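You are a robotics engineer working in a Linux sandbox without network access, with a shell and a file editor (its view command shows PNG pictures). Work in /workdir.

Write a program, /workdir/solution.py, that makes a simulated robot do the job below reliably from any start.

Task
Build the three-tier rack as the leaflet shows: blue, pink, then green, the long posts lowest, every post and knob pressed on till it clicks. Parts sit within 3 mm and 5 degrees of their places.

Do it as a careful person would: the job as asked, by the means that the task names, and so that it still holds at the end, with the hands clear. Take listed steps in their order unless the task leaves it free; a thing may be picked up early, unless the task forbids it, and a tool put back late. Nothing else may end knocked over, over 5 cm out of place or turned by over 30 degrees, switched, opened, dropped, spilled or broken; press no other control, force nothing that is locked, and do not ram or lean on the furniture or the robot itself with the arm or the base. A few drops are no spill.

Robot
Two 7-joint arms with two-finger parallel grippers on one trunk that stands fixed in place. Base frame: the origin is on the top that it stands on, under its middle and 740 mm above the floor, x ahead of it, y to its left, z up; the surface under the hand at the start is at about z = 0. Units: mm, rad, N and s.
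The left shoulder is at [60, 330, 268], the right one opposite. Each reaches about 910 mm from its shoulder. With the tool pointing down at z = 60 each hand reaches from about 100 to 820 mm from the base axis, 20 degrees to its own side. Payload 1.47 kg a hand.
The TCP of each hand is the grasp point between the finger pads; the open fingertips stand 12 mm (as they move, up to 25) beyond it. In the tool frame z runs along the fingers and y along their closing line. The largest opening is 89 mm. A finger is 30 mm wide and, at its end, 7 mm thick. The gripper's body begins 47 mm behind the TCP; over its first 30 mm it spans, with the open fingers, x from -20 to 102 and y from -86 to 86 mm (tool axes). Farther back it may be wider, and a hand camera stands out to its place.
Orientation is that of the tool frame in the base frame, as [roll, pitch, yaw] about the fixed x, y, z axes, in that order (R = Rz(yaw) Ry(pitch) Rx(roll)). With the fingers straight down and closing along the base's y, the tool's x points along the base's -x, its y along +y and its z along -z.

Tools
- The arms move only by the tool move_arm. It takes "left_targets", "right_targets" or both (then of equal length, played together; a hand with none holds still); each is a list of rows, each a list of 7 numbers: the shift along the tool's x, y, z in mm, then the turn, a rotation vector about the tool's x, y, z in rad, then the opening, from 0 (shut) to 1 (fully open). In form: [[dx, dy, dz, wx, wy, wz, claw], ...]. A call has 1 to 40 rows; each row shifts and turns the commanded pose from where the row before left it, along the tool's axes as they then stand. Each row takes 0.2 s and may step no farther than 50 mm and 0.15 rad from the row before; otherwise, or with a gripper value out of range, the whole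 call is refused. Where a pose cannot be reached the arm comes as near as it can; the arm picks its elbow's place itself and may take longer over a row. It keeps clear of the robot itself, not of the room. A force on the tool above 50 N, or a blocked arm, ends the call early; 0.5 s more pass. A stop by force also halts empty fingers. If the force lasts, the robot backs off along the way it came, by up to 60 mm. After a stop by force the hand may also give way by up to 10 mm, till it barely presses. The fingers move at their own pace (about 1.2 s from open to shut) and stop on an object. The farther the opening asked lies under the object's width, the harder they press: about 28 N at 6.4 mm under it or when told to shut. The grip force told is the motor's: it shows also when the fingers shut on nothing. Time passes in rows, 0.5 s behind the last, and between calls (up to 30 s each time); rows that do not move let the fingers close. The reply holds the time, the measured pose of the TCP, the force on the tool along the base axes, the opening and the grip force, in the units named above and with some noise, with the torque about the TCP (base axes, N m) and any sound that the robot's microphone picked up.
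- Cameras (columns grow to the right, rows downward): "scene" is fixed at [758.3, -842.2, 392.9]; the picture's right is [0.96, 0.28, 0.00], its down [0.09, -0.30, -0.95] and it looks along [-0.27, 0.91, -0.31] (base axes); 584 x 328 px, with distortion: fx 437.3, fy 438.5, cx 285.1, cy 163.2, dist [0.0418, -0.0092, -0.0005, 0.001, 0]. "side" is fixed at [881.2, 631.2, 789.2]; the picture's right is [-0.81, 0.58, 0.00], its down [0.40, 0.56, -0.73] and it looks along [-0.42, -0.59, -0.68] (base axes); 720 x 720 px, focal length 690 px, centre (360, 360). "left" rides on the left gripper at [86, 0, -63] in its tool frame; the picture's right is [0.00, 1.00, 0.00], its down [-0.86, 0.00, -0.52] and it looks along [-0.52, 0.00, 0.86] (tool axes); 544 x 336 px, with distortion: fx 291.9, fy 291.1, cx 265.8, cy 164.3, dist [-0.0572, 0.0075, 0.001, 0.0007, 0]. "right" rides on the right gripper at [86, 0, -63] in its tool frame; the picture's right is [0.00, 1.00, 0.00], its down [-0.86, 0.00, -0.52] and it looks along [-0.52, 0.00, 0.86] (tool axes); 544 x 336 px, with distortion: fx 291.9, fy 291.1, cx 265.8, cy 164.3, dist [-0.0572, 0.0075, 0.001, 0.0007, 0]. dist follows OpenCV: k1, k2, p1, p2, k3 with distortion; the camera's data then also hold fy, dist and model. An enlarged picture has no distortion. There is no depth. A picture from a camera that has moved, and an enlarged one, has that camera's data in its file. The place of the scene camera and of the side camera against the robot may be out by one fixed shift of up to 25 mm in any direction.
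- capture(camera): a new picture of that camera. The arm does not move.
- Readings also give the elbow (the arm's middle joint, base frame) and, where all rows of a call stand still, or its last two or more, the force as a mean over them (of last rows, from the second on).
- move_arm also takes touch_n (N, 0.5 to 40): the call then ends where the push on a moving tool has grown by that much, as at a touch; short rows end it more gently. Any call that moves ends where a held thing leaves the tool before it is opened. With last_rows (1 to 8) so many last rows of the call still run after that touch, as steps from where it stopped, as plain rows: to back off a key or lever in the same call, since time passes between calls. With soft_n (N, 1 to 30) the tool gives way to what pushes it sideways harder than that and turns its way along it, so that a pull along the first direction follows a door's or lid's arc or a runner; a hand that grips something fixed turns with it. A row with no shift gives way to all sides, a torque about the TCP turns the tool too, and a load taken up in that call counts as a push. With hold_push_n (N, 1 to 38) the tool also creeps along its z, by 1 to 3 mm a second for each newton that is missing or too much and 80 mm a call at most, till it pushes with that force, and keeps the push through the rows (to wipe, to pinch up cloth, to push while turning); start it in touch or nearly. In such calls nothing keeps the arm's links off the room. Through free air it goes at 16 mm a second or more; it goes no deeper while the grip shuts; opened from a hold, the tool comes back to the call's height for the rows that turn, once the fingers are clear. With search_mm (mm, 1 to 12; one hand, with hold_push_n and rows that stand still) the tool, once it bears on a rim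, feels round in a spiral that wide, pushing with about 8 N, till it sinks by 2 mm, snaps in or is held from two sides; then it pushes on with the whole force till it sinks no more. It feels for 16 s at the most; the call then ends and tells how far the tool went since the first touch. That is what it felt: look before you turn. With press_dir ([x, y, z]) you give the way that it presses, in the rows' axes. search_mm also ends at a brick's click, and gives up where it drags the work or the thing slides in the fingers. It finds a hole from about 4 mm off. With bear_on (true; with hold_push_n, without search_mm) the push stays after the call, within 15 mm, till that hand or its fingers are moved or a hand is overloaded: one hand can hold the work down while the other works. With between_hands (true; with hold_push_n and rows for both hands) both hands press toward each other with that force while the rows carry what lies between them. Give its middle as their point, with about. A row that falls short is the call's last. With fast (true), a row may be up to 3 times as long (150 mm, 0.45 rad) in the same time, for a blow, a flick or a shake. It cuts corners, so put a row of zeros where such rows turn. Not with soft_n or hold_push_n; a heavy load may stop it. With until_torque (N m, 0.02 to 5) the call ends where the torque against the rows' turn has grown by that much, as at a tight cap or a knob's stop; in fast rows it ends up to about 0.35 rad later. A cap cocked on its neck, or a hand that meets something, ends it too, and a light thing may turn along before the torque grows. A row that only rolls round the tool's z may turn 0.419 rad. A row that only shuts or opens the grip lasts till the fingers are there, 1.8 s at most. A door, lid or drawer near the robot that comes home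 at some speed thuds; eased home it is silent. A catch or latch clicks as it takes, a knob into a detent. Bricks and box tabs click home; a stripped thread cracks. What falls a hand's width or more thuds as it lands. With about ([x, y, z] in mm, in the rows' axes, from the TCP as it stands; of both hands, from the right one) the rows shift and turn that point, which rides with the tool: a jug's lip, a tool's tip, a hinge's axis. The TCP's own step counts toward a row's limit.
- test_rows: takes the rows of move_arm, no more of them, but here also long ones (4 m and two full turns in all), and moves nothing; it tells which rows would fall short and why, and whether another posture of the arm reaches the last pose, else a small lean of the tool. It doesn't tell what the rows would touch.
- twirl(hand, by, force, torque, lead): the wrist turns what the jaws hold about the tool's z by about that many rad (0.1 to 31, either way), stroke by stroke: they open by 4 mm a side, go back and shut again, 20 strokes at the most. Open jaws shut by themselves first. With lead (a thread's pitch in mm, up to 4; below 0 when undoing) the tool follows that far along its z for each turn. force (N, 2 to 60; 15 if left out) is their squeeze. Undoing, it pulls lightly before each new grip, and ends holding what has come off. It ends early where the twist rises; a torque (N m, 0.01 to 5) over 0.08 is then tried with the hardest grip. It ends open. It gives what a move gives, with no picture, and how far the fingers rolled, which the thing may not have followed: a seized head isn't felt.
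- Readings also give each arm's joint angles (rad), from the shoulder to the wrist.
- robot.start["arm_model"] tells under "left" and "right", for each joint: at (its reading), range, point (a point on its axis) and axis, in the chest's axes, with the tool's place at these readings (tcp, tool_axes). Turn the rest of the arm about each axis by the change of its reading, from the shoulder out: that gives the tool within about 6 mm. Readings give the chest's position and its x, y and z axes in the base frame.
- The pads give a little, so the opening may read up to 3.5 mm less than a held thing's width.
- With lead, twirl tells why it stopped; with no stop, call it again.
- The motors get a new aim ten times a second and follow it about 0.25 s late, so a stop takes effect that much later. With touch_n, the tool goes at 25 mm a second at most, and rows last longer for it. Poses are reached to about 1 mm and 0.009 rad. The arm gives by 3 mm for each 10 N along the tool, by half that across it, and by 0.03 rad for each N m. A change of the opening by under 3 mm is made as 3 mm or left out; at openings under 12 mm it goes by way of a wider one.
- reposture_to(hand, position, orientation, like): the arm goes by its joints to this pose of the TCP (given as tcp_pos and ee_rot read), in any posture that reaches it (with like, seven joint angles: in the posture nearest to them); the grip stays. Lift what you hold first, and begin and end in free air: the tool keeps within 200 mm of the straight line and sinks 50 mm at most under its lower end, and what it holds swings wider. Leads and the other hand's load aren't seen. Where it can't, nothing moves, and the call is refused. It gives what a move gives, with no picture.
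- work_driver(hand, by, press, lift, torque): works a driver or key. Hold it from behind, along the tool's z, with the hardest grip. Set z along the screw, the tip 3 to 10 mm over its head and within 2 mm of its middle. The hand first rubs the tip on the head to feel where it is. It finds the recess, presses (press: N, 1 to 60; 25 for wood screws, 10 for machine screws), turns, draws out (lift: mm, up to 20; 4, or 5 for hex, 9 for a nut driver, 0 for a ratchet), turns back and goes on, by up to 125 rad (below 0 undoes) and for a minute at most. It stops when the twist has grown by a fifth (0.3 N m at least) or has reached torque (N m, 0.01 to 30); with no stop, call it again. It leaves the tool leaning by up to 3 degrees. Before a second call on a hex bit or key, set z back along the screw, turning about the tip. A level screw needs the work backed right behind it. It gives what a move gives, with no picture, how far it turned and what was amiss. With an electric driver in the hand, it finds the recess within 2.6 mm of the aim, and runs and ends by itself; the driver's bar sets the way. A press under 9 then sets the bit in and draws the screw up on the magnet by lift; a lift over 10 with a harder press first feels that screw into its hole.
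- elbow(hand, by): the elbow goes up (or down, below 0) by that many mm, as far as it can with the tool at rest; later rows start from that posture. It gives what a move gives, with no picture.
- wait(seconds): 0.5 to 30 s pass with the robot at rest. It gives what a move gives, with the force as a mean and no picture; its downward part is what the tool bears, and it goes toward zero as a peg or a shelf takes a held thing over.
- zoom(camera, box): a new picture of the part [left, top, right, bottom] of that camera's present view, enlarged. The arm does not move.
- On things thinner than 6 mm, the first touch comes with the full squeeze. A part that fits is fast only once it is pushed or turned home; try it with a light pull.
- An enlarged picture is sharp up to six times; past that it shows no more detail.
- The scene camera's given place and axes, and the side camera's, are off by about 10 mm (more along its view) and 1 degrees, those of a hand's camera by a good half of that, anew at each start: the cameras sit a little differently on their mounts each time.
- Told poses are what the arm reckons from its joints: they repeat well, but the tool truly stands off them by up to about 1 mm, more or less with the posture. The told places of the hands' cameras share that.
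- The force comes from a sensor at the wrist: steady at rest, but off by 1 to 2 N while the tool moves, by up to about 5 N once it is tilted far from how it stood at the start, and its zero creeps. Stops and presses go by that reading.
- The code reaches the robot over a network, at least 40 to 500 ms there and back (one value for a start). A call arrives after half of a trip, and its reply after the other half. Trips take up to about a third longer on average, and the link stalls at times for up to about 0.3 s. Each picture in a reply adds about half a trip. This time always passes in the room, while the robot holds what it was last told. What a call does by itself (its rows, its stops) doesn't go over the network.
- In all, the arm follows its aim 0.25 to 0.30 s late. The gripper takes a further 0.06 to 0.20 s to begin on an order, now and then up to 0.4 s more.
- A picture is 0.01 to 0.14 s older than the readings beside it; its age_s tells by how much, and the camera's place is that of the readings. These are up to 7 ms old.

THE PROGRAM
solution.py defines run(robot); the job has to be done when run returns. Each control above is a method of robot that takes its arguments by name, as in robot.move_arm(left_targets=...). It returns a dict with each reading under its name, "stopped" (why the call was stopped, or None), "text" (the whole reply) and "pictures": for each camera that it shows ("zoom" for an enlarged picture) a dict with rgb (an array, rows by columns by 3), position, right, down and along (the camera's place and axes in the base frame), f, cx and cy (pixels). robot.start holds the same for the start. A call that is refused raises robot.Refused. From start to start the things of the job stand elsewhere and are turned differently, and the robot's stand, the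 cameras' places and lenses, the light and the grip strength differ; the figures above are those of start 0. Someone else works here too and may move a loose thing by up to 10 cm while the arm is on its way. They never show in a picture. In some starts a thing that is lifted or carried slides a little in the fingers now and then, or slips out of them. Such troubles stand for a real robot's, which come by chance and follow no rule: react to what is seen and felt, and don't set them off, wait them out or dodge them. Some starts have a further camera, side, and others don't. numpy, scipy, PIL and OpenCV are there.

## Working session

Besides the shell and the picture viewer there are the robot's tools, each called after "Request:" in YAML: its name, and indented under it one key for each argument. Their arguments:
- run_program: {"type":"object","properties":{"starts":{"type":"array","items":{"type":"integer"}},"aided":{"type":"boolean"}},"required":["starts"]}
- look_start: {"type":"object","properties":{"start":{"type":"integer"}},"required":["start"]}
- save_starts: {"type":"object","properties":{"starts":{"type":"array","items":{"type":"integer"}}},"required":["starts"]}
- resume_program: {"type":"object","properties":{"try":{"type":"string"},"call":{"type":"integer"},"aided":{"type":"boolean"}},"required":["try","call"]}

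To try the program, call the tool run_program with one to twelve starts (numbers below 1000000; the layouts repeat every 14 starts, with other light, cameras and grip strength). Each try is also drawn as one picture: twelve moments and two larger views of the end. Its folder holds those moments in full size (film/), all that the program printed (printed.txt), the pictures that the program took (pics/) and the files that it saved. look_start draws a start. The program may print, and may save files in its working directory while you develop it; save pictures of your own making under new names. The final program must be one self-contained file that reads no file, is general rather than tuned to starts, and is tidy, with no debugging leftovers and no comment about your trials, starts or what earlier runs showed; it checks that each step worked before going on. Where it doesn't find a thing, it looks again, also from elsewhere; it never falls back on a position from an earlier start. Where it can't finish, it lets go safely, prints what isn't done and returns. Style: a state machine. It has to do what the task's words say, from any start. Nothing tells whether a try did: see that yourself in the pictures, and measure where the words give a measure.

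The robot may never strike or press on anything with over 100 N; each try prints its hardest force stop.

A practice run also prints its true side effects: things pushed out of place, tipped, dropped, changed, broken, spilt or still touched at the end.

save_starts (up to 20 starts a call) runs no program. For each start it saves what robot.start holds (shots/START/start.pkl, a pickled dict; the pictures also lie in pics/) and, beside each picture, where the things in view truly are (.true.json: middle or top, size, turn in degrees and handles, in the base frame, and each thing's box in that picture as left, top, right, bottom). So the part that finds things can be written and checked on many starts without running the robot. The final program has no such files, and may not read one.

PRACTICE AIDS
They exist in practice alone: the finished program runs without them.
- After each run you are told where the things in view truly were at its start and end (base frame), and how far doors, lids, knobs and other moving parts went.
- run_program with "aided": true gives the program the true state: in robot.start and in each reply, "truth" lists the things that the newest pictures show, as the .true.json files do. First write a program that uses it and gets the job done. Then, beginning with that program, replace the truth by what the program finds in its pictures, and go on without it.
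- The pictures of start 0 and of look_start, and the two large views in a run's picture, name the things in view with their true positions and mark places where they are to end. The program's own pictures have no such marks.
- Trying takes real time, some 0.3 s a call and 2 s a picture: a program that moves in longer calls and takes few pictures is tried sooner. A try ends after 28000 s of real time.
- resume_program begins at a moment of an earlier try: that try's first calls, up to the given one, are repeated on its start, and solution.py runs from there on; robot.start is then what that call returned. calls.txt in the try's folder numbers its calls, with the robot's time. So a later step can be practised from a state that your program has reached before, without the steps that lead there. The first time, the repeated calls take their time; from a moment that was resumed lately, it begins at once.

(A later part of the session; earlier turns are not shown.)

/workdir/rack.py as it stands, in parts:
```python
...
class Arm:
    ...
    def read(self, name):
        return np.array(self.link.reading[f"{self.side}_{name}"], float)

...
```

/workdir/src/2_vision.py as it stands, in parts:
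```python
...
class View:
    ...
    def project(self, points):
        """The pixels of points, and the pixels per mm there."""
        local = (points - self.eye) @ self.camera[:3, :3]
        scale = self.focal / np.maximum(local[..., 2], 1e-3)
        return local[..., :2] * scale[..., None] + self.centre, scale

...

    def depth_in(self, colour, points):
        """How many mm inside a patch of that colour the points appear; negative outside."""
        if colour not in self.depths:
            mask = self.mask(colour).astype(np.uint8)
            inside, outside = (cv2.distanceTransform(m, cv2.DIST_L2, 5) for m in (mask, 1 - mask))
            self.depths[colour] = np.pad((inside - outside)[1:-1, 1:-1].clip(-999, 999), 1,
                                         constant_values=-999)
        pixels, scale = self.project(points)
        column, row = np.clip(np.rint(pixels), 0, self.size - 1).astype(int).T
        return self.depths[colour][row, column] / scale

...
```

```bash
cd /workdir && cat src/3_finding.py src/4_arms.py
```

```text
def plane_grid(step, height):
    """Points over the whole working area at one height, as rows by columns by 3."""
    x, y = np.meshgrid(np.arange(130, 700, step), np.arange(-680, 680, step), indexing="ij")
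    return np.dstack([x, y, np.full(x.shape, height)]).astype(float)


def shortfall(views, colour, points, radius, others=(), snug=False):
    """How many mm a ball at each point sticks out of that colour's patches, 10 at the most, as a
    mean over the views. With `snug`, a patch much wider than the ball counts against it too."""
    flat = points.reshape(-1, 3)
    outs = [radius - view.depth_in(colour, flat) for view in views]
    hopeful = np.flatnonzero(sum(out < 5 for out in outs) > 1)
    total, count = np.zeros(len(flat)), np.zeros(len(flat))
    for view, out in zip(views, outs):
        seen = hopeful[view.sees(flat[hopeful], others, margin=4)]
        total[seen] += np.maximum(out[seen], snug * (-4 - out[seen])).clip(0, 10)
        count[seen] += 1
    return np.where(count > 1, total / count.clip(1), 10).reshape(points.shape[:-1])


def nearest(views, body, count, others=()):
    """The views that show the body best."""
    def merit(view):
        return view.sees(body.balls[:, :3], others).mean() / norm(view.eye - body.middle)
    return sorted(views, key=merit)[-count:]


def tier_guesses(views, name, height):
    """The places where a patch of the tier's colour has a tier's size, best first."""
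    step = 4.0
    grid = plane_grid(step, height + WALL / 2)
    cover = 1 - (shortfall(views, name, grid, 2.0) / 5).clip(0, 1)
    x, y = np.mgrid[-36:37, -36:37] * step
    yaws, scores = np.arange(0, np.pi, np.pi / 60), []
    for yaw in yaws:
        beyond = np.maximum(abs(x * np.cos(yaw) + y * np.sin(yaw)) - HALF_X,
                            abs(y * np.cos(yaw) - x * np.sin(yaw)) - HALF_Y)
        inside, ring = beyond < 3, (beyond >= 3) & (beyond < 24)
        scores.append(cv2.filter2D(cover, -1, inside / inside.sum() - 0.6 * ring / ring.sum()))
    best, turn = np.max(scores, axis=0), np.argmax(scores, axis=0)
    while best.max() > 0.4:
        cell = np.unravel_index(best.argmax(), best.shape)
        yield Body.of(name, pose((*grid[cell][:2], height), yaws[turn[cell]] * UP))
        best[norm(grid - grid[cell], axis=2) < 120] = 0


def find_tier(views, name, height, others=(), count=3):
    """The tier of that colour whose foot is at about that height, or None."""
    for guess in tier_guesses(views, name, height):
        tier, support = align(nearest(views, guess, count, others), guess,
                              (20, 20, 5, 0.1, 0.1, 0.2),
                              {0: (16, 2), 1: (16, 2), 2: (6, 6), 5: (0.125, 0.025)}, others)
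        if support > 0.55:
            return tier
    return None


def find_leaflet(views):
    """The wide white sheet that leans back behind the board, found by its lower edge; or None."""
    step = 4.0
    grid = plane_grid(step, 4.0)
    cover = 1.0 * (shortfall(views, "white", grid, 0.0) < 4)
    edge = np.outer([1] * 10 + [-2] * 5, np.ones(int(LEAFLET_WIDTH / step)))
    scores = cv2.filter2D(cover, -1, edge / edge.clip(0).sum(), anchor=(edge.shape[1] // 2, 10))
    if scores.max() < 0.3:
        return None
    foot = grid[np.unravel_index(scores.argmax(), scores.shape)]
    slab = Box((-20, -LEAFLET_WIDTH / 2 - 12, -10), (4, LEAFLET_WIDTH / 2 + 12, LEAFLET_HEIGHT))
    return Body("leaflet", pose(foot, (0, -LEAFLET_LEAN, 0)), Shape([slab]))


def resting(name, middle, axis):
    """A post or knob with the middle of its body at a point."""
    return Body.of(name, pose(middle, swing(UP, axis + 1e-9)) @ pose(-LENGTH[name] / 2 * UP))


def body_middle(part):
    return carry(part.pose, LENGTH[part.name] / 2 * UP)


def fit_part(views, part, others=(), roam=4.0, sink=0.5):
    """Fits a loose post or knob near where it is thought to be, whichever way round it lies."""
    axes = [part.axis]
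    if abs(part.axis[2]) < 0.7:
        axes.append(-part.axis)
    fits = []
    for axis in axes:
        guess = resting(part.name, body_middle(part), axis)
        ranges = {0: (roam, 1), 1: (roam, 1), 5: (0.18 * (abs(axis[2]) < 0.7), 0.06)}
        fits.append(align(views, guess, (6, 6, sink, 0.03 * sink, 0.03 * sink, 0.3), ranges, others))
    return max(fits, key=lambda fit: fit[1])


def part_guesses(views, floors, others):
    """Rows of (merit, kind, middle, axis) for posts and knobs that fit into the white patches."""
    step = 2.0
    rows = [np.empty((0, 8))]
    for floor in floors:
        grid = plane_grid(step, floor + RADIUS)
        lying = {radius: shortfall(views, "white", grid, radius, others, snug=True)
                 for radius in (RADIUS, STUD / 2)}
        cells = np.argwhere(lying[RADIUS] < 6)
        seeds = grid[tuple(cells.T)]
        for (kind, name), turn in product(enumerate(FITTINGS), range(33)):
            length = LENGTH[name]
            beads = [(s, RADIUS) for s in np.linspace(0, length - 2 * RADIUS, int(length / 12) + 1)]
            beads += [(length - RADIUS + STUD / 2, STUD / 2)] * (name != "knob")
            if turn == 0:
                axis = UP
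                misses = [shortfall(views, "white", seeds + s * UP, radius, others, snug=True)
                          for s, radius in beads]
            elif name != "knob":
                axis = np.array([np.cos(turn * np.pi / 16), np.sin(turn * np.pi / 16), 0])
                misses = [lying[radius][tuple((np.rint(cells + s * axis[:2] / step).astype(int)
                                               % grid.shape[:2]).T)] for s, radius in beads]
            else:
                continue
            merit = (3.5 - np.sqrt(np.mean(np.square(misses), axis=0))) * length
            middles = seeds + (length / 2 - RADIUS) * axis
            rows.append(np.c_[merit, 0 * merit + kind, middles, 0 * middles + axis][merit > 0])
    return np.vstack(rows)


def find_parts(views, floors, others):
    """The posts and knobs that stand or lie on any of the floors, the surest first."""
    guesses, found = part_guesses(views, floors, others), {}
    for _ in range(50):
        if not len(guesses):
            break
        row = guesses[guesses[:, 0].argmax()]
        guess = resting(FITTINGS[int(row[1])], row[2:5], row[5:])
        known = [*others, *found]
        spent = (guesses[:, 1] == row[1]) & (norm(guesses[:, 2:5] - row[2:5], axis=1) < 9)
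        if gap(guess.balls, balls_of(known)) > -8:
            part, support = fit_part(nearest(views, guess, 4, known), guess, known, sink=3.0)
            if support > 0.6 and gap(part.balls, balls_of(found)) > -5:
                found[part] = support
                spent |= cdist(guesses[:, 2:4], part.balls[:, :2]).min(1) < 14
        guesses = guesses[~spent]
    return sorted(found, key=found.get, reverse=True)


def find_pegs(views, others):
    """The brown pegs that stand on the board."""
    seeds = plane_grid(2.0, BOARD + 6).reshape(-1, 3)
    misses = shortfall(views, "brown", seeds, 6.0, others, snug=True)
    pegs = []
    while misses.min() < 4.5:
        seed = seeds[misses.argmin()]
        pegs.append(Body.of("peg", pose((*seed[:2], BOARD))))
        misses[norm(seeds - seed, axis=1) < 15] = np.inf
    return pegs


def bare_spots(views, others):
    """Points of the board around which nothing but board is seen."""
    spots = plane_grid(12.0, BOARD).reshape(-1, 3)
    return spots[shortfall(views, "black", spots, 36.0, others) < 3]


# ------------------------------------------------------------------------------------ arms

WIDEST = 89.0                 # opening of the gripper
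CAMERA_SLANT = 0.544          # between the camera's and the tool's axis
UPPER_ARM, FOREARM, WRIST_OFFSET, HAND = 298.0, 351.0, 76.0, 247.0
ELBOW_ROOM = 105.0            # how far an elbow may swing behind its shoulder


class Trouble(Exception):
    """A step did not work out."""


def hanging(point, yaw, tilt=(0, 0, 0)):
    """The tool pointing down, its camera toward the yaw, then tilted."""
    return pose(point, tilt) @ pose(turn=yaw * UP) @ pose(turn=(np.pi, 0, 0))


def yaw_and_tilt(tool):
    tilt = swing(-UP, tool[:3, 2])
    heading = carry(pose(turn=-tilt), tool[:3, 0])
    return np.arctan2(heading[1], heading[0]), tilt


class Link:
    """The robot, its latest readings and the number of clicks that it has heard."""

    def __init__(self, robot):
        self.robot, self.reading, self.clicks = robot, robot.start, 0

    def act(self, control, **arguments):
        try:
            reply = getattr(self.robot, control)(**arguments)
        except self.robot.Refused as refusal:
            raise Trouble(f"{control} was refused: {refusal}") from refusal
        if "left_tcp_pos" in reply:
            self.reading = reply
        self.clicks += any(sound in str(reply.get("heard")) for sound in ("snap", "click"))
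        return reply


class Arm:
    """One arm with its gripper and its camera. `aim` follows the commanded pose; `load` is the
    thing in the fingers, with its pose in the tool's frame."""

    def __init__(self, link, side):
        self.link, self.side = link, side
        self.sign = 1 if side == "left" else -1
        start = link.robot.start
        self.shoulder = np.add(start["arm_model"][side]["point"][0], start["chest position"])
        self.camera_error, self.bias = np.zeros(6), np.zeros(3)
        self.aim, self.claw, self.load = self.tool, 1.0, None
        self.lens = link.act("capture", camera=side)["pictures"][side]
        self.mounts = [inv(self.tool) @ camera_pose(self.lens)]
        self.home = hanging((470, 470 * self.sign, 320), 0)

    def read(self, name):
        return np.array(self.link.reading[f"{self.side}_{name}"], float)

    @property
    def tool(self):
        turn = Rotation.from_euler("xyz", self.read("ee_rot")).as_rotvec()
        return pose(self.read("tcp_pos") + self.bias, turn)

    @property
    def force(self):
        return self.read("wrist_force")

    @property
    def width(self):
        return float(self.read("grip_width"))

    @property
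    def mount(self):
        """The camera's told pose in the tool's frame."""
        mean = np.mean(self.mounts, axis=0)
        return pose(mean[:3, 3], turn_of(mean))

    @property
    def gripper(self):
        return Body("gripper", self.tool, gripper_shape(round(self.width)))

    @property
    def carried(self):
        return self.load.at(self.tool @ self.load.pose)

    def bearing(self, tool):
        x, y, _ = tool[:3, 3] - self.shoulder
        return np.arctan2(y, x)

    def twist(self, tool):
        """About how far the last joint stands from the middle of its range at this pose."""
        return wrap(yaw_and_tilt(tool)[0] - self.bearing(tool))

    def has_room(self, tool):
        """Whether the arm is neither stretched out nor folded far back at this pose."""
        axis = tool[:3, 2]
        wrist = tool[:3, 3] - HAND * axis - self.shoulder
        outward = wrist - axis * (wrist @ axis)
        wrist -= WRIST_OFFSET * outward / norm(outward)
        span = norm(wrist)
        bend = (UPPER_ARM ** 2 + span ** 2 - FOREARM ** 2) / (2 * UPPER_ARM * span)
        rise = np.arcsin(wrist[2] / span) + np.arccos(np.clip(bend, -1, 1))
        return 140 < span < 0.97 * (UPPER_ARM + FOREARM) and UPPER_ARM * np.cos(rise) > -ELBOW_ROOM

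    def unfolded(self, tool):
        """The pose, moved away from the shoulder if the elbow needs that."""
        bearing = self.bearing(tool)
        options = (pose((out * np.cos(bearing), out * np.sin(bearing), 0)) @ tool
                   for out in range(0, 150, 3))
        return next(filter(self.has_room, options), tool)

    def line(self, start, end, stride=40.0):
        """Poses along a straight way that begins and ends gently and never winds the wrist up."""
        ends = np.array([np.r_[tool[:3, 3], self.bearing(tool) + self.twist(tool),
                               yaw_and_tilt(tool)[1]] for tool in (start, end)])
        joint = self.sign * self.read("joint angles")[6]
        for row, tool in zip(ends, (start, end)):
            if norm(turn_of(inv(tool) @ self.aim)) < 0.01:
                row[3] += 2 * np.pi * round((joint - self.twist(tool)) / (2 * np.pi))
        way = ends[1] - ends[0]
        count = int(np.ceil(max(norm(way[:3]) / stride, np.hypot(way[3], norm(way[4:])) / 0.115)))
        pace = np.r_[0.5, np.ones(count - 1), 0.5] if count > 1 else np.ones(count)
        return [hanging(p[:3], p[3], p[4:])
                for p in ends[0] + np.outer(pace.cumsum() / max(count, 1), way)]

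    def rows(self, poses):
        steps = [inv(a) @ b for a, b in zip([self.aim] + poses, poses)]
        rows = [[*step[:3, 3].tolist(), *turn_of(step).tolist(), self.claw] for step in steps]
        return {f"{self.side}_targets": rows}

    def play(self, poses, **options):
        """Moves through the poses; tells whether something stopped the arm on the way."""
        for first in range(0, len(poses), 40):
            batch = poses[first:first + 40]
            stopped = self.link.act("move_arm", **self.rows(batch), **options)["stopped"]
            self.aim = self.tool if stopped else batch[-1]
            if self.load and not self.holds(self.load):
                name, self.load = self.load.name, None
                raise Trouble(f"the {name} slipped out of the {self.side} hand")
            if stopped:
                return stopped
        return None

    def follow(self, poses):
        """Moves through free air and makes sure that the tool has arrived."""
        goal = (poses or [self.aim])[-1]
        for _ in range(3):
            if stopped := self.play(poses + [goal]):
                raise Trouble(f"the {self.side} arm was stopped: {stopped}")
            miss = inv(self.tool) @ goal
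            if norm(miss[:3, 3]) < 2 and norm(turn_of(miss)) < 0.02:
                return
            self.rest()
            poses = self.line(self.aim, goal)
        raise Trouble(f"the {self.side} arm does not get to its goal")

    def go(self, goal, stride=40.0):
        self.follow(self.line(self.aim, goal, stride))

    def feel(self, goal, stride=5.0, force=5.0):
        """Moves slowly until a touch; gives the distance that is left."""
        self.play(self.line(self.aim, goal, stride), touch_n=force)
        return norm(self.tool[:3, 3] - goal[:3, 3])

    def rest(self):
        """Lets the arm settle in free air, where it stands at its commanded pose."""
        self.link.act("wait", seconds=0.5)
        self.aim = self.tool

    def grip(self, opening):
        self.claw = opening / WIDEST
        self.play([self.aim])

    def holds(self, body):
        low, high = (1.2, 7.0) if body.name in TIERS else (2 * RADIUS - 4, 2 * RADIUS + 2.5)
        return low < self.width < high

    def take(self, body):
        self.grip(0)
        if not self.holds(body):
            raise Trouble(f"the {self.side} hand did not get hold of the {body.name}")
        self.load = body.at(inv(self.tool) @ body.pose)

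    def release(self, opening):
        self.load = None
        self.grip(opening)

    def creep(self, place, heights):
        """Lowers the load through these heights above a pose, taking up the joints' play."""
        shift, spin = np.zeros(3), 0.0
        for height in heights:
            goal = pose(shift) @ raised(place, height) @ pose(turn=spin * UP) @ inv(self.load.pose)
            if stopped := self.play(self.line(self.aim, goal, 10.0) + [goal]):
                raise Trouble(f"the {self.side} arm was stopped: {stopped}")
            shift += 0.7 * (place[:3, 3] - self.carried.foot) * (1, 1, 0)
            spin += 0.7 * turn_of(inv(self.carried.pose) @ place)[2] * (self.load.name in TIERS)

    def press(self, limit, tare, clicks):
        """Pushes straight down, step by step, until a further click or the force limit. The arm
        bends outward as it pushes, so each step also leans against that."""
        start, anchor = self.aim, self.tool[:3, 3]
        bearing = self.bearing(start)
        lean = np.array([-0.4 * np.cos(bearing), -0.4 * np.sin(bearing), -1])
        for _ in range(10):
            push = self.force - tare
            if self.link.clicks > clicks or push[2] > limit or anchor[2] - self.tool[2, 3] > 9:
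                break
            drift = (self.tool[:3, 3] - anchor - 0.5 * push).clip(-2, 2) * (1, 1, 0)
            if self.play([pose(3.5 * lean - 0.7 * drift) @ self.aim] * 2):
                return
        self.play(self.line(self.aim, start, 8.0) + [start])

    def reaches(self, *goals):
        poses, last = [], self.aim
        for goal in goals:
            poses += self.line(last, goal)[::-3][::-1]
            last = goal
        reply = self.link.act("test_rows", **self.rows(poses or [last]))
        return not any("fall short" in key and value for key, value in reply.items())

    def viewpoint(self, point, yaw, slant, distance):
        """The tool's pose from which the camera looks at a point, slanted off the vertical."""
        tool = hanging(point, yaw) @ pose(turn=(0, CAMERA_SLANT - slant, 0))
        return tool @ pose(-carry(self.mount, distance * UP))

    def look(self, point=None, times=1.0):
        """A picture of the whole view, or an enlarged one around a point."""
        size = np.array(np.shape(self.lens["rgb"])[1::-1])
        middle, half = size / 2, size / 2 / times
        if point is not None:
            error = pose(self.camera_error[:3], self.camera_error[3:])
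            local = carry(inv(self.tool @ self.mount @ error), point)
            middle = self.lens["f"] * local[:2] / local[2] + (self.lens["cx"], self.lens["cy"])
        middle = np.clip(middle, half, size - half)
        box = np.rint(np.r_[middle - half, middle + half]).astype(int).tolist()
        picture = self.link.act("zoom", camera=self.side, box=box)["pictures"]["zoom"]
        self.mounts.append(inv(self.tool) @ pose(self.bias) @ camera_pose(picture))
        return View(picture, self.mount, self.width).correct(self.camera_error, self.bias)
```

```bash
cd /workdir && cat src/5_planning.py; cat dev.py devsol.py build.py
```

```text
# -------------------------------------------------------------------------------- planning

PAD = 16.0                    # half the width of a finger pad
GRIP_DEPTH = 22.0             # how much of an upright post's body the pads cover
HOVER = 55.0                  # height above a grasp from which the hand looks once more
TWIST_LIMIT = 2.6             # of the last joint, from the middle of its range
ENOUGH, PLENTY = 5.0, 18.0    # clearances


def clearance(tool, opening, balls, load=None):
    """The room that the hand and its load have. The fingers need a third of what the rest needs."""
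    balls = balls[norm(balls[:, :3] - carry(tool, -90 * UP), axis=1) < 300]
    centres = carry(inv(tool), balls[:, :3])
    boxes = gripper_shape(round(opening)).solids + CAMERA_BOXES
    room = [box.distance(centres, balls[:, 3]) * (3 if box.high[2] > 0 else 1) for box in boxes]
    if load:
        room.append(load.shape.bounds.distance(carry(inv(load.pose), centres), balls[:, 3]))
    return min(room)


@dataclass
class Grasp:
    arm: Arm
    body: Body
    tool: np.ndarray
    opening: float
    merit: float


def pinch(tips, yaw, pitch):
    """The tool's pose with the middle between its closed fingertips at a point."""
    return hanging(tips, yaw) @ pose(turn=(0, pitch, 0)) @ pose(-fingertip(2 * RADIUS) * UP)


def is_upright(body):
    return body.axis[2] > 0.9


def holds_on(body, anywhere):
    """The ways to hold a thing, as (cost, tool pose). Unless it may be held anywhere, a lying part
    is taken by its socket end, which leaves the other end free for the other hand."""
    if body.name in TIERS:
        spots = [(abs(x) / 5, (x, y, 6), 0) for x in (0, -20, 20, -45, 45) for y in (HALF_Y, -HALF_Y)]
        spots += [(12, (x, 0, 6), np.pi / 2) for x in (HALF_X, -HALF_X)]
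        for (cost, tips, yaw), flip in product(spots, (0, np.pi)):
            yield cost, body.pose @ pinch(tips, yaw + flip, 0)
        return
    length = LENGTH[body.name]
    for pitch in (0, 0.18, -0.18, 0.35, -0.35):
        cost, dip = 25 * abs(pitch), 2.5 + PAD * np.sin(abs(pitch))
        if is_upright(body):
            tips = carry(body.pose, max(length - GRIP_DEPTH, dip, 5) * UP)
            for yaw in np.arange(24) * np.pi / 12:
                yield cost, pinch(tips, yaw, pitch)
        else:
            places = np.arange(-5, length + 6, 5) if anywhere else (0, 5, -5)
            for along, flip in product(places, (0, np.pi)):
                tips = carry(body.pose, along * UP) + (dip - RADIUS) * UP
                yield (cost + abs(along - anywhere * length / 2) / 8,
                       pinch(tips, np.arctan2(body.axis[1], body.axis[0]) + flip, pitch))


def working_yaw(arm):
    """The yaw at which the camera looks along the board, so that white parts stand out."""
    return -1.3 * arm.sign


def best_grasp(arms, body, obstacles, anywhere=False, near=None):
    """The roomiest and most natural grasp, or None. With `near`, one close to that tool pose."""
    balls = balls_of(obstacles)
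    options = []
    for arm, (cost, tool) in product(arms, holds_on(body, anywhere)):
        if abs(arm.twist(tool)) < TWIST_LIMIT and arm.has_room(tool):
            across = max(0, -arm.sign * tool[1, 3])
            liked = working_yaw(arm) if near is None else yaw_and_tilt(near)[0]
            turn = abs(wrap(yaw_and_tilt(tool)[0] - liked)) * (1 if near is None else 10)
            options.append((cost + turn + across / 10, arm, tool))
    best = None
    for cost, arm, tool in sorted(options, key=lambda option: option[0]):
        for spare, tight in ((15, 0), (9, 2), (5, 6)):
            if best and best.merit >= PLENTY - cost - tight:
                continue
            opening = (3 if body.name in TIERS else 2 * RADIUS) + spare
            room = PLENTY
            for height in (0, 25, 60, 110, 170):
                if room >= ENOUGH:
                    room = min(room, clearance(raised(tool, height), opening, balls))
            if room >= ENOUGH and (best is None or room - cost - tight > best.merit):
                best = Grasp(arm, body, tool, opening, room - cost - tight)
    return best


def route(arm, goal, obstacles):
    """The lowest way to the goal that keeps the hand and its load clear of everything."""
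    balls = balls_of(obstacles)
    opening = max(arm.width, arm.claw * WIDEST)

    def room(tool):
        return clearance(tool, opening, balls, arm.load)

    def level(tool, height):
        return raised(tool, max(0, height - tool[2, 3]))

    ends = [(tool[:3, 3], min(room(tool), PLENTY) - 4) for tool in (arm.aim, goal)]
    best, best_spare = None, -PLENTY
    for height in np.arange(min(arm.aim[2, 3], goal[2, 3]), 440, 20):
        stops = [arm.aim, level(arm.aim, height), level(goal, height), goal]
        poses = [arm.unfolded(tool) for a, b in zip(stops, stops[1:]) for tool in arm.line(a, b, 20)]
        spare = min((room(tool) - min(30, *(need + norm(tool[:2, 3] - point[:2]) / 3
                                            for point, need in ends)) for tool in poses), default=0)
        if spare > best_spare:
            best, best_spare = stops, spare
        if spare >= 0:
            break
    if best is None:
        raise Trouble(f"the {arm.side} arm has no clear way")
    return [arm.unfolded(tool) for a, b in zip(best, best[1:]) for tool in arm.line(a, b)] + [goal]


def upright_pose(arm, foot, yaw):
    """Where the load is when it stands upright on a point and the hand is turned to that yaw."""
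    load = hanging(foot, yaw) @ arm.load.pose
    return pose(foot, swing(load[:3, 2], UP)) @ pose(turn=turn_of(load))


def taking_pose(part):
    """The pose in which a hand takes a part over by its top end, its camera to the front."""
    forward = np.array([1.0, 0, 0]) - part.axis * part.axis[0]
    tips = carry(part.pose, (LENGTH[part.name] - GRIP_DEPTH) * UP)
    return frame(forward / norm(forward), -part.axis, tips + fingertip(2 * RADIUS) * part.axis)


def meeting_pose(giver, taker, rack, obstacles):
    """Where the giver holds its part out, top end up and toward the taker."""
    balls = balls_of(obstacles)
    axis, approach = np.sqrt(0.5) * np.array([[0, -giver.sign, 1], [0, -giver.sign, -1]])
    across = UP - giver.load.axis * giver.load.axis[2]
    in_hand = frame(across / norm(across), giver.load.axis, body_middle(giver.load))
    for z, y, x in product((140, 190, 240, 290), (250, 290, 200), (450, 500, 410)):
        tool = frame(approach, axis, (x, rack.foot[1] + giver.sign * y, z)) @ inv(in_hand)
        taking = taking_pose(giver.load.at(tool @ giver.load.pose))
        hands = ((giver, tool), (taker, taking), (taker, taking @ pose(-HOVER * UP)))
        if all(arm.has_room(hand) and clearance(hand, 40, balls) > 30 for arm, hand in hands):
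            return tool
    raise Trouble("there is no room to pass the part from hand to hand")

"""Development wrapper: logs calls and views of rack.py."""
import sys,pickle,time,numpy as np
sys.path.insert(0,'/workdir')
np.set_printoptions(precision=2,suppress=True,linewidth=220)
class Log:
    def __init__(s,rack,robot):
        s.f=open('log.txt','w'); s.views=[]; s.tag=''; s.t0=time.time(); s.truth=None
        act=rack.Link.act; look=rack.Arm.look
        def act2(self,control,**a):
            r=act(self,control,**a)
            if r.get('truth') is not None: s.truth=r['truth']
            if 'left_tcp_pos' in r:
                h=a.get('hand') or ('left' if 'left_targets' in a else 'right')
                ex={k:v for k,v in r.items() if not k.startswith(('left_','right_','chest')) and k not in('text','truth','pictures','t') and 'joints allow' not in k and v is not None}
                o={k:v for k,v in a.items() if 'targets' not in k}
                fr=sys._getframe(1); names=[]
                while fr and fr.f_code.co_name!='run': names.append(fr.f_code.co_name); fr=fr.f_back
                s.say(' t%.1f'%r['t'],h[0],'<'.join(names[:4]).replace('play<',''),len(a.get(h+'_targets',[])),o or '',r[h+'_tcp_pos'],r[h+'_ee_rot'],'F',r[h+'_wrist_force'],'w',r[h+'_grip_width'],r[h+'_grasp_force'],'q',np.round(r[h+'_joint angles'],1).tolist(),'e',r[h+'_elbow'][2],ex or '')
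            elif control=='test_rows':
                ex={k:v for k,v in r.items() if 'short' in k}
                if ex: s.say(' test',str(ex)[:200])
            return r
        def look2(self,*a,**k):
            v=look(self,*a,**k)
            s.views.append(dict(rgb=v.rgb,f=v.focal,cx=v.centre[0]+.5,cy=v.centre[1]+.5,position=v.told[:3,3],right=v.told[:3,0],down=v.told[:3,1],along=v.told[:3,2],mount=self.mount,width=self.width,error=self.camera_error,bias=self.bias,cam=self.side,tag=s.tag or sys._getframe(1).f_code.co_name,truth=s.truth))
            v.index=len(s.views)-1; s.say(' view',v.index,s.views[-1]['tag'],'tool-read',v.tool[:3,3]-self.tool[:3,3])
            return v
        rack.Link.act=act2; rack.Arm.look=look2
    def say(s,*a): print(*a,file=s.f,flush=True)
    def close(s):
        pickle.dump(s.views,open('views.pkl','wb')); print('real %.0f s, %d views'%(time.time()-s.t0,len(s.views)))

def six(T):
    from scipy.spatial.transform import Rotation
    return np.r_[T[:3,3],np.degrees(Rotation.from_matrix(T[:3,:3]).as_rotvec())]
def run(robot,rack):
    L=Log(rack,robot); align=rack.align; fits=[]
    def align2(views,body,spread,ranges=None,others=(),pivot=None):
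        b,s=align(views,body,spread,ranges,others,pivot); who=sys._getframe(1).f_code.co_name+'<'+sys._getframe(2).f_code.co_name
        if 'find_parts' not in who and not who.startswith('calibrate'):
            L.say('  fit%d'%len(fits),who,body.name,[v.index for v in views],'s %.2f'%s,'foot',b.foot,'d',b.foot-body.foot,'turn',six(b.pose@np.linalg.inv(body.pose))[3:],'axis',b.axis*100)
            fits.append(dict(views=[v.index for v in views],body=body,result=b,spread=spread,ranges=ranges,others=list(others),pivot=pivot,who=who,support=s))
        return b,s
    rack.align=align2
    def wrap(name):
        f=getattr(rack.Builder,name)
        def g(self,*a,**k):
            L.say('==',name.upper(),self.grasp and (self.grasp.arm.side,self.grasp.body.name,self.grasp.body.foot,'merit %.1f'%self.grasp.merit,self.grasp.opening,self.after_pick.name) if name=='pick' else '')
            try: r=f(self,*a,**k)
            except rack.Trouble as e: L.say('!! TROUBLE',e); raise
            if name=='take_stock': L.say('stock',self.level,self.occupied,self.fixed,[(b.name,np.round(b.middle).tolist(),np.round(b.axis,1).tolist()) for b in self.loose+self.fixtures])
            if name=='lower_onto': L.say('LOWER',a[0].load.name,'%.1f'%r,'off',a[0].carried.foot-a[1][:3,3],'F',a[0].force)
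            return r
        setattr(rack.Builder,name,g)
    for n in [s.name.lower() for s in rack.State if s.name!='DONE']+['take_stock','lower_onto','tamp']: wrap(n)
    try: rack.Builder(robot).run()
    finally: L.close(); pickle.dump(fits,open('fits.pkl','wb'))
import sys; sys.path.insert(0,'/workdir')
import rack,dev
rack.MOST_TROUBLES=2
def run(robot): dev.run(robot,rack)
import glob,sys
s=''.join(open(f).read() for f in sorted(glob.glob('/workdir/src/[0-9]_*.py')))
open('/workdir/rack.py','w').write(s)
```

```bash
cd /workdir && cat src/6_machine.py
```

```text
# --------------------------------------------------------------------------- state machine

MOST_TROUBLES = 14


class State(Enum):
    CALIBRATE = auto()
    SURVEY = auto()
    PLAN = auto()
    PICK = auto()
    SET_ASIDE = auto()
    HAND_OVER = auto()
    FIT_PART = auto()
    PRESS_HOME = auto()
    FIT_TIER = auto()
    INSPECT = auto()
    RECOVER = auto()
    GIVE_UP = auto()
    DONE = auto()


class Builder:
    """Holds what is known of the table. Each state is a method that gives the next state."""

    def __init__(self, robot):
        self.link = Link(robot)
        self.arms = [Arm(self.link, "left"), Arm(self.link, "right")]
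        self.base = None              # pose of the blue tier, once the cameras are calibrated
        self.level = 0                # of the topmost tier of the rack
        self.occupied = set()         # corners of that tier that bear a post or knob
        self.fixed = set()            # those of them that are pressed home
        self.loose, self.fixtures, self.spots = [], [], []
        self.unchecked = []           # loose parts that the rack may yet put out of reach
        self.grasp, self.after_pick = None, None
        self.troubles, self.last_trouble = 0, ""

    def run(self):
        state = State.CALIBRATE
        while state is not State.DONE:
            try:
                state = getattr(self, state.name.lower())()
            except Trouble as trouble:
                print(f"{state.name}: {trouble}")
                self.troubles, self.last_trouble = self.troubles + 1, str(trouble)
                state = State.RECOVER if self.troubles <= MOST_TROUBLES else State.GIVE_UP

    # What is where

    @property
    def rack(self):
        return Body("rack", self.base, rack_shape(self.level, frozenset(self.occupied)))

    @property
    def rack_top(self):
        return Body("rack", self.base, rack_shape(self.level, frozenset(self.occupied), self.level))

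    def seat(self, corner):
        return carry(self.base, seat_of(self.level, corner))

    def obstacles(self, *but):
        if self.base is None:
            return self.fixtures
        return [self.rack, *self.fixtures, *(body for body in self.loose if body not in but)]

    def partner(self, arm):
        return self.arms[1 - self.arms.index(arm)]

    def track_rack(self, views, others=(), roam=8.0):
        """Measures where the rack, which stands loose, now is."""
        top = self.rack_top
        ranges = {0: (roam, 1), 1: (roam, 1), 5: (roam / 130, 0.012)} if roam else None
        top, support = align(views, top, (10, 10, 0.15, 0.001, 0.001, 0.1), ranges, others)
        if support < 0.45:
            raise Trouble("the rack is not where it was")
        self.stand_rack(top.pose @ pose(storey(self.level) * UP))

    def stand_rack(self, top):
        self.base = pose(top[:3, 3] - storey(self.level) * UP, np.arctan2(top[1, 0], top[0, 0]) * UP)

    def bears_part(self, views, corner):
        """Whether a post or knob is seen standing on that corner of the topmost tier."""
        part = Body.of(FITTINGS[self.level], pose(self.seat(corner)))
        part, support = align(nearest(views, part, 4), part, (1, 1, 2, 0.03, 0.03, 0.01))
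        head = carry(part.pose, [(0, 0, LENGTH[part.name] - 3)])
        pale = [view.is_pale(head[0]) for view in views if view.sees(head, margin=0)[0]]
        return support > 0.5 and sum(pale) >= 0.7 * len(pale)

    # Moving about

    def travel(self, arm, goal, alone=True):
        """Goes to a pose over whatever is in the way; unless told otherwise, the other arm parks."""
        other = self.partner(arm)
        if alone:
            self.park(other)
        arm.follow(route(arm, goal, [*self.obstacles(), other.gripper]))

    def park(self, arm):
        if not np.allclose(arm.aim, arm.home):
            self.travel(arm, arm.home, alone=False)

    def look_around(self):
        """Pictures of the whole table from above, for each arm. They are taken from other places
        after each trouble."""
        views = {}
        dx, dy = 25 * np.sin(2.4 * self.troubles), 35 * np.sin(1.3 * self.troubles)
        for arm in self.arms:
            self.park(arm)
        for arm in self.arms:
            arm.claw, views[arm] = 1.0, []
            for y, slant in ((450, 0.2), (340, 0.54), (250, 0.2), (140, 0.54), (50, 0.0)):
                spot = (445 + dx, arm.sign * (y + dy), BOARD)
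                arm.go(arm.unfolded(arm.viewpoint(spot, 0, slant, 410)))
                views[arm].append(arm.look())
            arm.go(arm.home)
        return views

    def take_stock(self, views):
        """Finds the rack and everything that is not yet on it."""
        leaflet = find_leaflet(views)
        fixtures = [leaflet] if leaflet else [b for b in self.fixtures if b.name == "leaflet"]
        top = find_tier(views, TIERS[self.level], BOARD + storey(self.level), fixtures)
        if top is None:
            raise Trouble("the rack is not to be seen")
        if top.pose[:3, 0] @ self.base[:3, 0] < 0:
            top = top.at(top.pose @ pose(turn=np.pi * UP))
        self.stand_rack(raised(top.pose, BOARD + storey(self.level) - top.foot[2]))
        self.occupied = {c for c in range(4) if c in self.fixed or self.bears_part(views, c)}
        known = [self.rack, *fixtures]
        tiers = [find_tier(views, name, BOARD, known) for name in TIERS[self.level + 1:]]
        self.loose = [tier for tier in tiers if tier]
        floors = {0.0, BOARD, BOARD + (storey(self.level) + FLOOR) * (self.level > 0)}
        parts = find_parts(views, floors, known + self.loose)
        for level in range(self.level, 3):
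            wanted = 4 - len(self.occupied) * (level == self.level)
            self.loose += [part for part in parts if part.name == FITTINGS[level]][:wanted]
        self.fixtures = fixtures + find_pegs(views, known + self.loose)
        self.spots = bare_spots(views, known + self.loose)
        self.unchecked = [body for body in self.loose if body.name in FITTINGS]

    # States

    def calibrate(self):
        """Each hand looks at the blue tier from several sides, to learn its camera's error."""
        views = self.look_around()
        everything = sum(views.values(), [])
        self.fixtures = [body for body in [find_leaflet(everything)] if body]
        blue = find_tier(everything, "blue", BOARD, self.fixtures, count=1)
        if blue is None:
            raise Trouble("the blue tier is not to be seen")
        blue = blue.at(pose((*blue.foot[:2], BOARD), turn_of(blue.pose) * UP))
        found = {}
        for arm in self.arms:
            close = []
            for yaw, slant in ((-0.2, 0.05), (-1.7, 0.54), (-0.7, 0.75), (0.3, 0.54), (1.4, 0.54)):
                goal = arm.viewpoint(blue.middle, yaw * arm.sign, slant, 215 + 50 * slant)
                self.travel(arm, arm.unfolded(goal))
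                close.append(arm.look())
            self.park(arm)
            error, found[arm], support = calibrate(close + nearest(views[arm], blue, 3), blue)
            if support < 0.6:
                raise Trouble(f"the {arm.side} camera's views of the blue tier do not agree")
            arm.camera_error = error
        foot = np.r_[np.mean([tier.foot[:2] for tier in found.values()], axis=0), BOARD]
        if any(norm(foot - tier.foot) > 5 for tier in found.values()):
            raise Trouble("the two cameras do not agree")
        for arm, tier in found.items():
            arm.bias = foot - tier.foot
            arm.aim = arm.home = pose(arm.bias) @ arm.aim
            self.stand_rack(pose(arm.bias) @ tier.pose)
            for view in views[arm]:
                view.correct(arm.camera_error, arm.bias)
        self.take_stock(everything)
        return State.PLAN

    def survey(self):
        self.take_stock(sum(self.look_around().values(), []))
        return State.PLAN

    def later_grasp(self, part, *but):
        """The grasp that a part will have when its turn comes, with the rack built up to there."""
        level = FITTINGS.index(part.name)
        rack = Body("rack", self.base, rack_shape(level, frozenset(range(4))))
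        left = [body for body in self.loose if body.name in TIERS[level + 1:] + FITTINGS[level:]
                and body is not part and body not in but]
        return best_grasp(self.arms, part, [rack, *self.fixtures, *left])

    def plan(self):
        """Chooses the next step of the leaflet. Parts that would be out of reach are moved first."""
        if self.occupied - self.fixed:
            return State.PRESS_HOME
        if len(self.fixed) == 4 and self.level == 2:
            return State.INSPECT
        self.unchecked = [part for part in self.unchecked if part in self.loose
                          and not ((grasp := self.later_grasp(part)) and grasp.merit > 0)]
        name = FITTINGS[self.level] if len(self.fixed) < 4 else TIERS[self.level + 1]
        due = [body for body in self.loose if body.name == name]
        for bodies, aside in ((self.unchecked, True), (due, False), (due, True)):
            grasps = [best_grasp(self.arms, body, self.obstacles(body), aside) for body in bodies]
            if any(grasps):
                self.grasp = max(filter(None, grasps), key=lambda grasp: grasp.merit)
                self.after_pick = (State.SET_ASIDE if aside else
                                   State.FIT_TIER if name in TIERS else
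                                   State.FIT_PART if is_upright(self.grasp.body) else State.HAND_OVER)
                return State.PICK
        raise Trouble(f"no {name} is {'within reach' if due else 'to be seen'}")

    def pick(self):
        """Looks at the thing once more from just above it, grasps it and lifts it."""
        grasp, arm = self.grasp, self.grasp.arm
        for _ in range(3):
            arm.claw = (WIDEST if grasp.body.name in TIERS else max(grasp.opening, 34)) / WIDEST
            others = self.obstacles(grasp.body)
            if grasp.body.name in TIERS:
                self.travel(arm, arm.unfolded(raised(grasp.tool, 2 * HOVER)))
                body, support = align([arm.look()], grasp.body, (10, 10, 0.5, 0.005, 0.005, 0.1),
                                      {0: (6, 1), 1: (6, 1), 5: (0.04, 0.02)}, others)
            else:
                self.travel(arm, arm.unfolded(raised(grasp.tool, HOVER)))
                body, support = fit_part([arm.look(grasp.body.middle, 1.3)], grasp.body, others, 7)
            if support < 0.6:
                raise Trouble(f"the {body.name} is not where it was")
            self.loose[self.loose.index(grasp.body)] = body
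            planned = grasp.tool
            grasp = best_grasp([arm], body, others, self.after_pick is State.SET_ASIDE, planned)
            if grasp is None:
                raise Trouble(f"the {body.name} cannot be grasped")
            if norm(turn_of(inv(planned) @ grasp.tool)) < 0.3:
                break
        self.grasp, arm.claw = grasp, grasp.opening / WIDEST
        self.travel(arm, raised(grasp.tool, 36))
        if arm.feel(grasp.tool) > 4:
            raise Trouble(f"the fingers met something on the way down to the {body.name}")
        self.loose.remove(body)
        arm.take(body)
        arm.go(raised(grasp.tool, 36), 15.0)
        return self.after_pick

    def set_aside(self):
        """Puts the part down on a bare spot where it can be grasped when its turn comes."""
        arm, part = self.grasp.arm, self.grasp.body
        balls, middle = balls_of(self.obstacles()), body_middle(part) * (1, 1, 0)
        spots = [spot for spot in self.spots * (1, 1, 0)
                 if self.rack.shape.bounds.distance(carry(inv(self.base), [spot]), 0) > 75]
        for spot in sorted(spots, key=lambda spot: norm(spot - middle)):
            for turn in (0, 0.8, -0.8, 1.6, -1.6):
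                move = pose(spot, turn * UP) @ pose(-middle)
                tool, moved = move @ self.grasp.tool, part.at(move @ part.pose)
                if (arm.has_room(tool) and abs(arm.twist(tool)) < TWIST_LIMIT
                        and clearance(tool, 30, balls, arm.load) > 12
                        and (later := self.later_grasp(moved)) and later.merit > 10):
                    self.put_down(arm, tool)
                    self.loose.append(moved)
                    return State.PLAN
        raise Trouble(f"there is no bare spot for the {part.name}")

    def put_down(self, arm, tool):
        self.travel(arm, raised(tool, 25))
        arm.feel(raised(tool, -2), 3.0, 3.0)
        arm.release(arm.width + 10)
        arm.go(raised(tool, 45), 15.0)

    def hand_over(self):
        """The other hand takes a part that was lying by its top end."""
        giver = self.grasp.arm
        taker = self.partner(giver)
        self.travel(giver, meeting_pose(giver, taker, self.rack, self.obstacles()))
        taker.claw = 40 / WIDEST
        self.travel(taker, taking_pose(giver.carried) @ pose(-HOVER * UP), alone=False)
        part = self.see_load(giver, [taker.look(giver.carried.middle, 1.5)], [giver.gripper], 3.0)
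        goal = taking_pose(part)
        taker.go(goal @ pose(-36 * UP))
        if taker.feel(goal) > 4:
            taker.go(goal @ pose(-HOVER * UP))
            raise Trouble("the hands met on passing the part")
        taker.take(part)
        giver.release(36)
        giver.go(giver.aim @ pose(-70 * UP), 20.0)
        self.park(giver)
        return State.FIT_PART

    def see_load(self, arm, views, others=(), play=1.0):
        """Measures how a post or knob sits between the pads, where it can slide and swing."""
        pivot = arm.tool @ pose((fingertip(2 * RADIUS) - 10) * UP)
        spread = (4, play, 4, 0.01, 0.1, 0.01)
        for slide, turn in ((3, 0.0), (14, 0.5)):
            ranges = {0: (slide, 1), 1: (play, 1), 2: (slide, 1), 4: (turn, 0.05)}
            part, _ = align(views, arm.carried, spread, ranges, others, pivot)
            part, support = align(views, part, spread, None, others, pivot)
            if support > (0.5 if turn else 0.75):
                return part
        raise Trouble(f"the {part.name} is not to be seen in the {arm.side} hand")

    def aim_part(self, arm, corner):
        """Brings the part over a stud and measures both; gives the part's pose when it is home."""
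        balls = balls_of(self.obstacles())

        def home(yaw):
            return upright_pose(arm, self.seat(corner), yaw)

        def suits(yaw):
            tool = home(yaw) @ inv(arm.load.pose)
            return (arm.has_room(raised(tool, 40)) and abs(arm.twist(tool)) < TWIST_LIMIT
                    and clearance(tool, 32, balls) > ENOUGH)

        for _ in range(4):
            yaw = next(filter(suits, working_yaw(arm) * np.array([1, -1, 0.5, 1.5, 0, 2])), 0.0)
            self.travel(arm, raised(home(yaw), STUD + 24) @ inv(arm.load.pose))
            views = [arm.look()]
            part = self.see_load(arm, views)
            self.track_rack(views, [part])
            miss = norm(part.foot - self.seat(corner) - (STUD + 24) * UP)
            if miss < 6 and part.axis[2] > 0.99:
                break
            arm.load = part.at(inv(arm.tool) @ part.pose)
        views.append(arm.look(self.seat(corner) + 22 * UP, 2.8))
        part, _ = align(views, part, (4, 1, 4, 0.01, 0.1, 0.01), pivot=arm.tool @ pose(15 * UP))
        self.track_rack(views[1:], [part], roam=0)
        arm.load = part.at(inv(views[1].tool) @ part.pose)
        return home(yaw)

    def lower_onto(self, arm, place, search):
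        """Lowers the load onto its studs; gives how far above its place it came to rest."""
        arm.creep(place, (STUD + 11, STUD + 7, STUD + 4, STUD + 2))
        line = arm.aim
        arm.feel(raised(line, -STUD - 5), 2.0, 3.5)
        arm.aim = raised(line, arm.tool[2, 3] - line[2, 3] - 2)
        if search and arm.carried.foot[2] - place[2, 3] > 5:
            arm.play([arm.aim] * 3, hold_push_n=10, search_mm=4,
                     press_dir=(-arm.aim[2, :3]).tolist())
            arm.aim = arm.tool
        return arm.carried.foot[2] - place[2, 3]

    def fit_part(self):
        """Sets a post or knob on a free stud and presses it on until it clicks."""
        arm = next(arm for arm in self.arms if arm.load)
        name = arm.load.name
        corner = max(set(range(4)) - self.occupied, key=lambda c: arm.sign * self.seat(c)[1]
                     - self.seat(c)[0])
        clicks = self.link.clicks
        for attempt in range(4):
            place = self.aim_part(arm, corner)
            tare = arm.force
            if self.lower_onto(arm, place, search=attempt > 1) < 5:
                break
            arm.go(raised(arm.aim, 20), 10.0)
        else:
            raise Trouble(f"the {name} does not go onto its stud")
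        arm.press(32, tare, clicks)
        arm.release(34)
        arm.go(raised(arm.aim, HOVER), 20.0)
        views = [arm.look()]
        self.track_rack(views, [Body.of(name, place)], 5.0)
        if self.link.clicks > clicks:
            self.fixed.add(corner)
        elif not self.bears_part(views, corner):
            raise Trouble(f"the {name} does not stand on its stud")
        self.occupied.add(corner)
        return State.PLAN

    def tamp(self, point, limit):
        """Presses on a point of the rack with shut fingers; gives their height at the end."""
        arm = self.arms[int(point[1] < 0)]
        tool = pinch(point, working_yaw(arm), 0)
        arm.claw = 0.0
        self.travel(arm, raised(tool, 25))
        tare, clicks = arm.force, self.link.clicks
        arm.feel(raised(tool, -6), 3.0, 3.5)
        arm.press(limit, tare, clicks)
        height = arm.tool[2, 3] - tool[2, 3]
        arm.go(raised(tool, 40), 15.0)
        return height

    def press_home(self):
        """Presses from above on a part that stands on its stud but has not been heard to click."""
        corner = min(self.occupied - self.fixed)
        name, clicks = FITTINGS[self.level], self.link.clicks
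        height = self.tamp(self.seat(corner) + (LENGTH[name] + STUD * (name != "knob")) * UP, 40)
        if self.link.clicks == clicks and abs(height) > 3:
            raise Trouble(f"the {name} does not click home")
        self.fixed.add(corner)
        return State.PLAN

    def watch_corners(self, watcher, height):
        return [watcher.look(carry(self.base, (x, y, height)), 4.0) for x, y in CORNERS]

    def fit_tier(self):
        """Sets a tier on the four posts while the other hand's camera measures them and it."""
        arm = self.grasp.arm
        watcher, name, height = self.partner(arm), arm.load.name, storey(self.level + 1)
        middle = carry(self.base, (height + 15) * UP)
        watcher.claw = 1.0
        outlook = watcher.viewpoint(middle, watcher.sign * np.pi / 2, 0.78, 380)
        self.travel(watcher, watcher.unfolded(outlook), alone=False)
        self.track_rack([watcher.look(middle, 1.5)])
        self.track_rack(self.watch_corners(watcher, height - 15), roam=0)

        def camera_side(place):
            return arm.sign * (place @ inv(arm.load.pose))[1, 0]

        place = max((raised(self.base, height) @ pose(turn=turn * UP) for turn in (0, np.pi)),
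                    key=camera_side)
        for attempt in range(4):
            self.travel(arm, raised(place, STUD + 25) @ inv(arm.load.pose), alone=False)
            self.see_tier(arm, [watcher.look(arm.carried.middle, 1.8)], True)
            arm.creep(place, (STUD + 13,))
            self.see_tier(arm, self.watch_corners(watcher, height + 40), False)
            tare = arm.force
            if self.lower_onto(arm, place, search=attempt > 1) < 5:
                break
            arm.go(raised(arm.aim, 20), 10.0)
        else:
            raise Trouble(f"the {name} tier does not go onto the posts")
        arm.press(6, tare, self.link.clicks)
        arm.release(20)
        arm.go(raised(arm.aim, HOVER), 20.0)
        self.level, self.occupied, self.fixed = self.level + 1, set(), set()
        self.park(arm)
        tier, support = align([watcher.look(middle, 1.8)], Body.of(name, place),
                              (5, 5, 5, 0.1, 0.1, 0.1), {0: (5, 1), 1: (5, 1), 2: (6, 2)})
        if support < 0.5:
            raise Trouble(f"the {name} tier does not sit on the posts")
        self.stand_rack(raised(tier.pose, place[2, 3] - tier.foot[2]))
        for x, y in CORNERS:
            if carry(tier.pose, (x, y, 0))[2] > place[2, 3] + 2:
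                self.tamp(carry(tier.pose, (x, y, BOSS + STUD)), 15)
        return State.PLAN

    def see_tier(self, arm, views, coarse):
        """Measures how the tier hangs in the hand."""
        pivot = arm.tool @ pose(15 * UP)
        spread = (8, 3, 8, 0.05, 0.15, 0.03)
        searches = [{0: (4, 1), 1: (4, 1), 2: (4, 1), 3: (0.04, 0.02)},
                    {0: (15, 1.5), 1: (1.5, 1.5), 2: (9, 1.5), 3: (0.09, 0.03), 4: (0.3, 0.02)}]
        for ranges in searches if coarse else [None]:
            tier, support = align(views, arm.carried, spread, ranges, [arm.gripper], pivot)
            if support > 0.55:
                arm.load = tier.at(inv(arm.tool) @ tier.pose)
                return
        raise Trouble(f"the {tier.name} tier is not to be seen in the {arm.side} hand")

    def inspect(self):
        """With the hands clear, looks whether the whole rack stands with all four knobs on it."""
        views = sum(self.look_around().values(), [])
        self.track_rack(nearest(views, self.rack_top, 3))
        self.fixed = {corner for corner in self.fixed if self.bears_part(views, corner)}
        if len(self.fixed) < 4:
            raise Trouble("a knob is missing from the rack")
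        print("The rack is built.")
        return State.DONE

    def free_hands(self):
        """Puts down whatever is held and takes both hands away."""
        for arm in sorted(self.arms, key=lambda arm: arm.load is not None):
            if arm.load:
                arm.go(raised(arm.aim, 20), 10.0)
                self.put_down(arm, self.grasp.tool if arm is self.grasp.arm else upright_pose(
                    arm, body_middle(self.grasp.body) - RADIUS * UP, 0) @ inv(arm.load.pose))
            elif not np.allclose(arm.aim, arm.home):
                if arm.claw == 0:
                    arm.grip(min(arm.width + 8, WIDEST))
                arm.go(arm.unfolded(arm.aim @ pose(-40 * UP)), 15.0)
            self.park(arm)

    def recover(self):
        self.free_hands()
        return State.CALIBRATE if self.base is None else State.SURVEY

    def give_up(self):
        try:
            self.free_hands()
        except Trouble as trouble:
            print(f"The hands could not be cleared: {trouble}")
        steps = [f"{4 - len(self.fixed)} x {FITTINGS[self.level]}"] * (len(self.fixed) < 4)
        for level in range(self.level + 1, 3):
            steps += [f"{TIERS[level]} tier", f"4 x {FITTINGS[level]}"]
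        print(f"Stopped, because {self.last_trouble}. Not done: {', '.join(steps) or 'last check'}.")
        return State.DONE


def run(robot):
    Builder(robot).run()
```

```bash
cd /workdir && python3 - <<'EOF'
p='src/2_vision.py'
s=open(p).read()
s=s.replace('''    def depth_in(self, colour, points):''','''    def is_pale(self, point):
        column, row = np.rint(self.project(point)[0]).astype(int)
        _, saturation, value = self.hsv
        return saturation[row, column] < 0.22 and value[row, column] > 90

    def depth_in(self, colour, points):''')
open(p,'w').write(s)
EOF
cat > chk.py <<'EOF'
"""poor man's pyflakes: undefined globals, unused defs, attributes never defined, long lines"""
import ast,builtins,symtable,sys,re
src=open(sys.argv[1] if len(sys.argv)>1 else 'rack.py').read()
top=symtable.symtable(src,'rack','exec'); G={s.get_name() for s in top.get_symbols() if s.is_assigned() or s.is_imported() or s.is_namespace()}
used=set()
def walk(t):
    for s in t.get_symbols():
        if s.is_referenced() and (s.is_global() or t is top):
            used.add(s.get_name())
            if s.get_name() not in G and not hasattr(builtins,s.get_name()): print('undefined',s.get_name(),'in',t.get_name())
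        if t.get_type()=='function' and s.is_local() and not s.is_referenced() and s.get_name() not in('_','self','cls','.0'):
            if not any(s.get_name() in [x.get_name() for x in c.get_symbols()] for c in t.get_children()): print('unused local',s.get_name(),'in',t.get_name())
    for c in t.get_children(): walk(c)
walk(top)
print('unused globals',G-used-{'run'})
tree=ast.parse(src)
attrs={n.attr for n in ast.walk(tree) if isinstance(n,ast.Attribute) and isinstance(n.ctx,ast.Load)}
defs={n.attr for n in ast.walk(tree) if isinstance(n,ast.Attribute) and isinstance(n.ctx,ast.Store)}
for c in ast.walk(tree):
    if isinstance(c,ast.ClassDef):
        for n in c.body:
            if isinstance(n,ast.FunctionDef): defs.add(n.name)
            if isinstance(n,ast.AnnAssign): defs.add(n.target.id)
            if isinstance(n,ast.Assign): defs|={t.id for t in n.targets if isinstance(t,ast.Name)}
import numpy as np,cv2
from scipy.spatial.transform import Rotation
known=set()
for o in (np,np.ndarray,np.linalg,cv2,Rotation,dict,list,set,str): known|=set(dir(o))
print('unknown attrs',attrs-defs-known)
states={d.lower() for d in defs if d.isupper()}
print('unused attrs',{d for d in defs-attrs-states if not d.startswith('__')})
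print('long lines',[i+1 for i,l in enumerate(src.split('\n')) if len(l)>100], 'of',src.count('\n'))
EOF
python3 build.py && python3 chk.py
```

```text
unused local step in outline
unused local corners in rack_shape
unused local near in hides
unused local across in edges
unused local along in edges
unused local score in sweep
unused local reach in align
unused local here in align
unused local nudge in genexpr
unused local reach in calibrate
unused local place in errors
unused local colour in shortfall
unused local radius in shortfall
unused local views in part_guesses
unused local others in part_guesses
unused local head in bears_part
unused local but in later_grasp
unused local watcher in watch_corners
unused local height in watch_corners
unused globals set()
unknown attrs {'x', 'fun', 'start', 'Refused'}
unused attrs {'reaches'}
long lines [639, 992, 1057, 1174, 1187, 1284, 1299, 1572] of 1577
```

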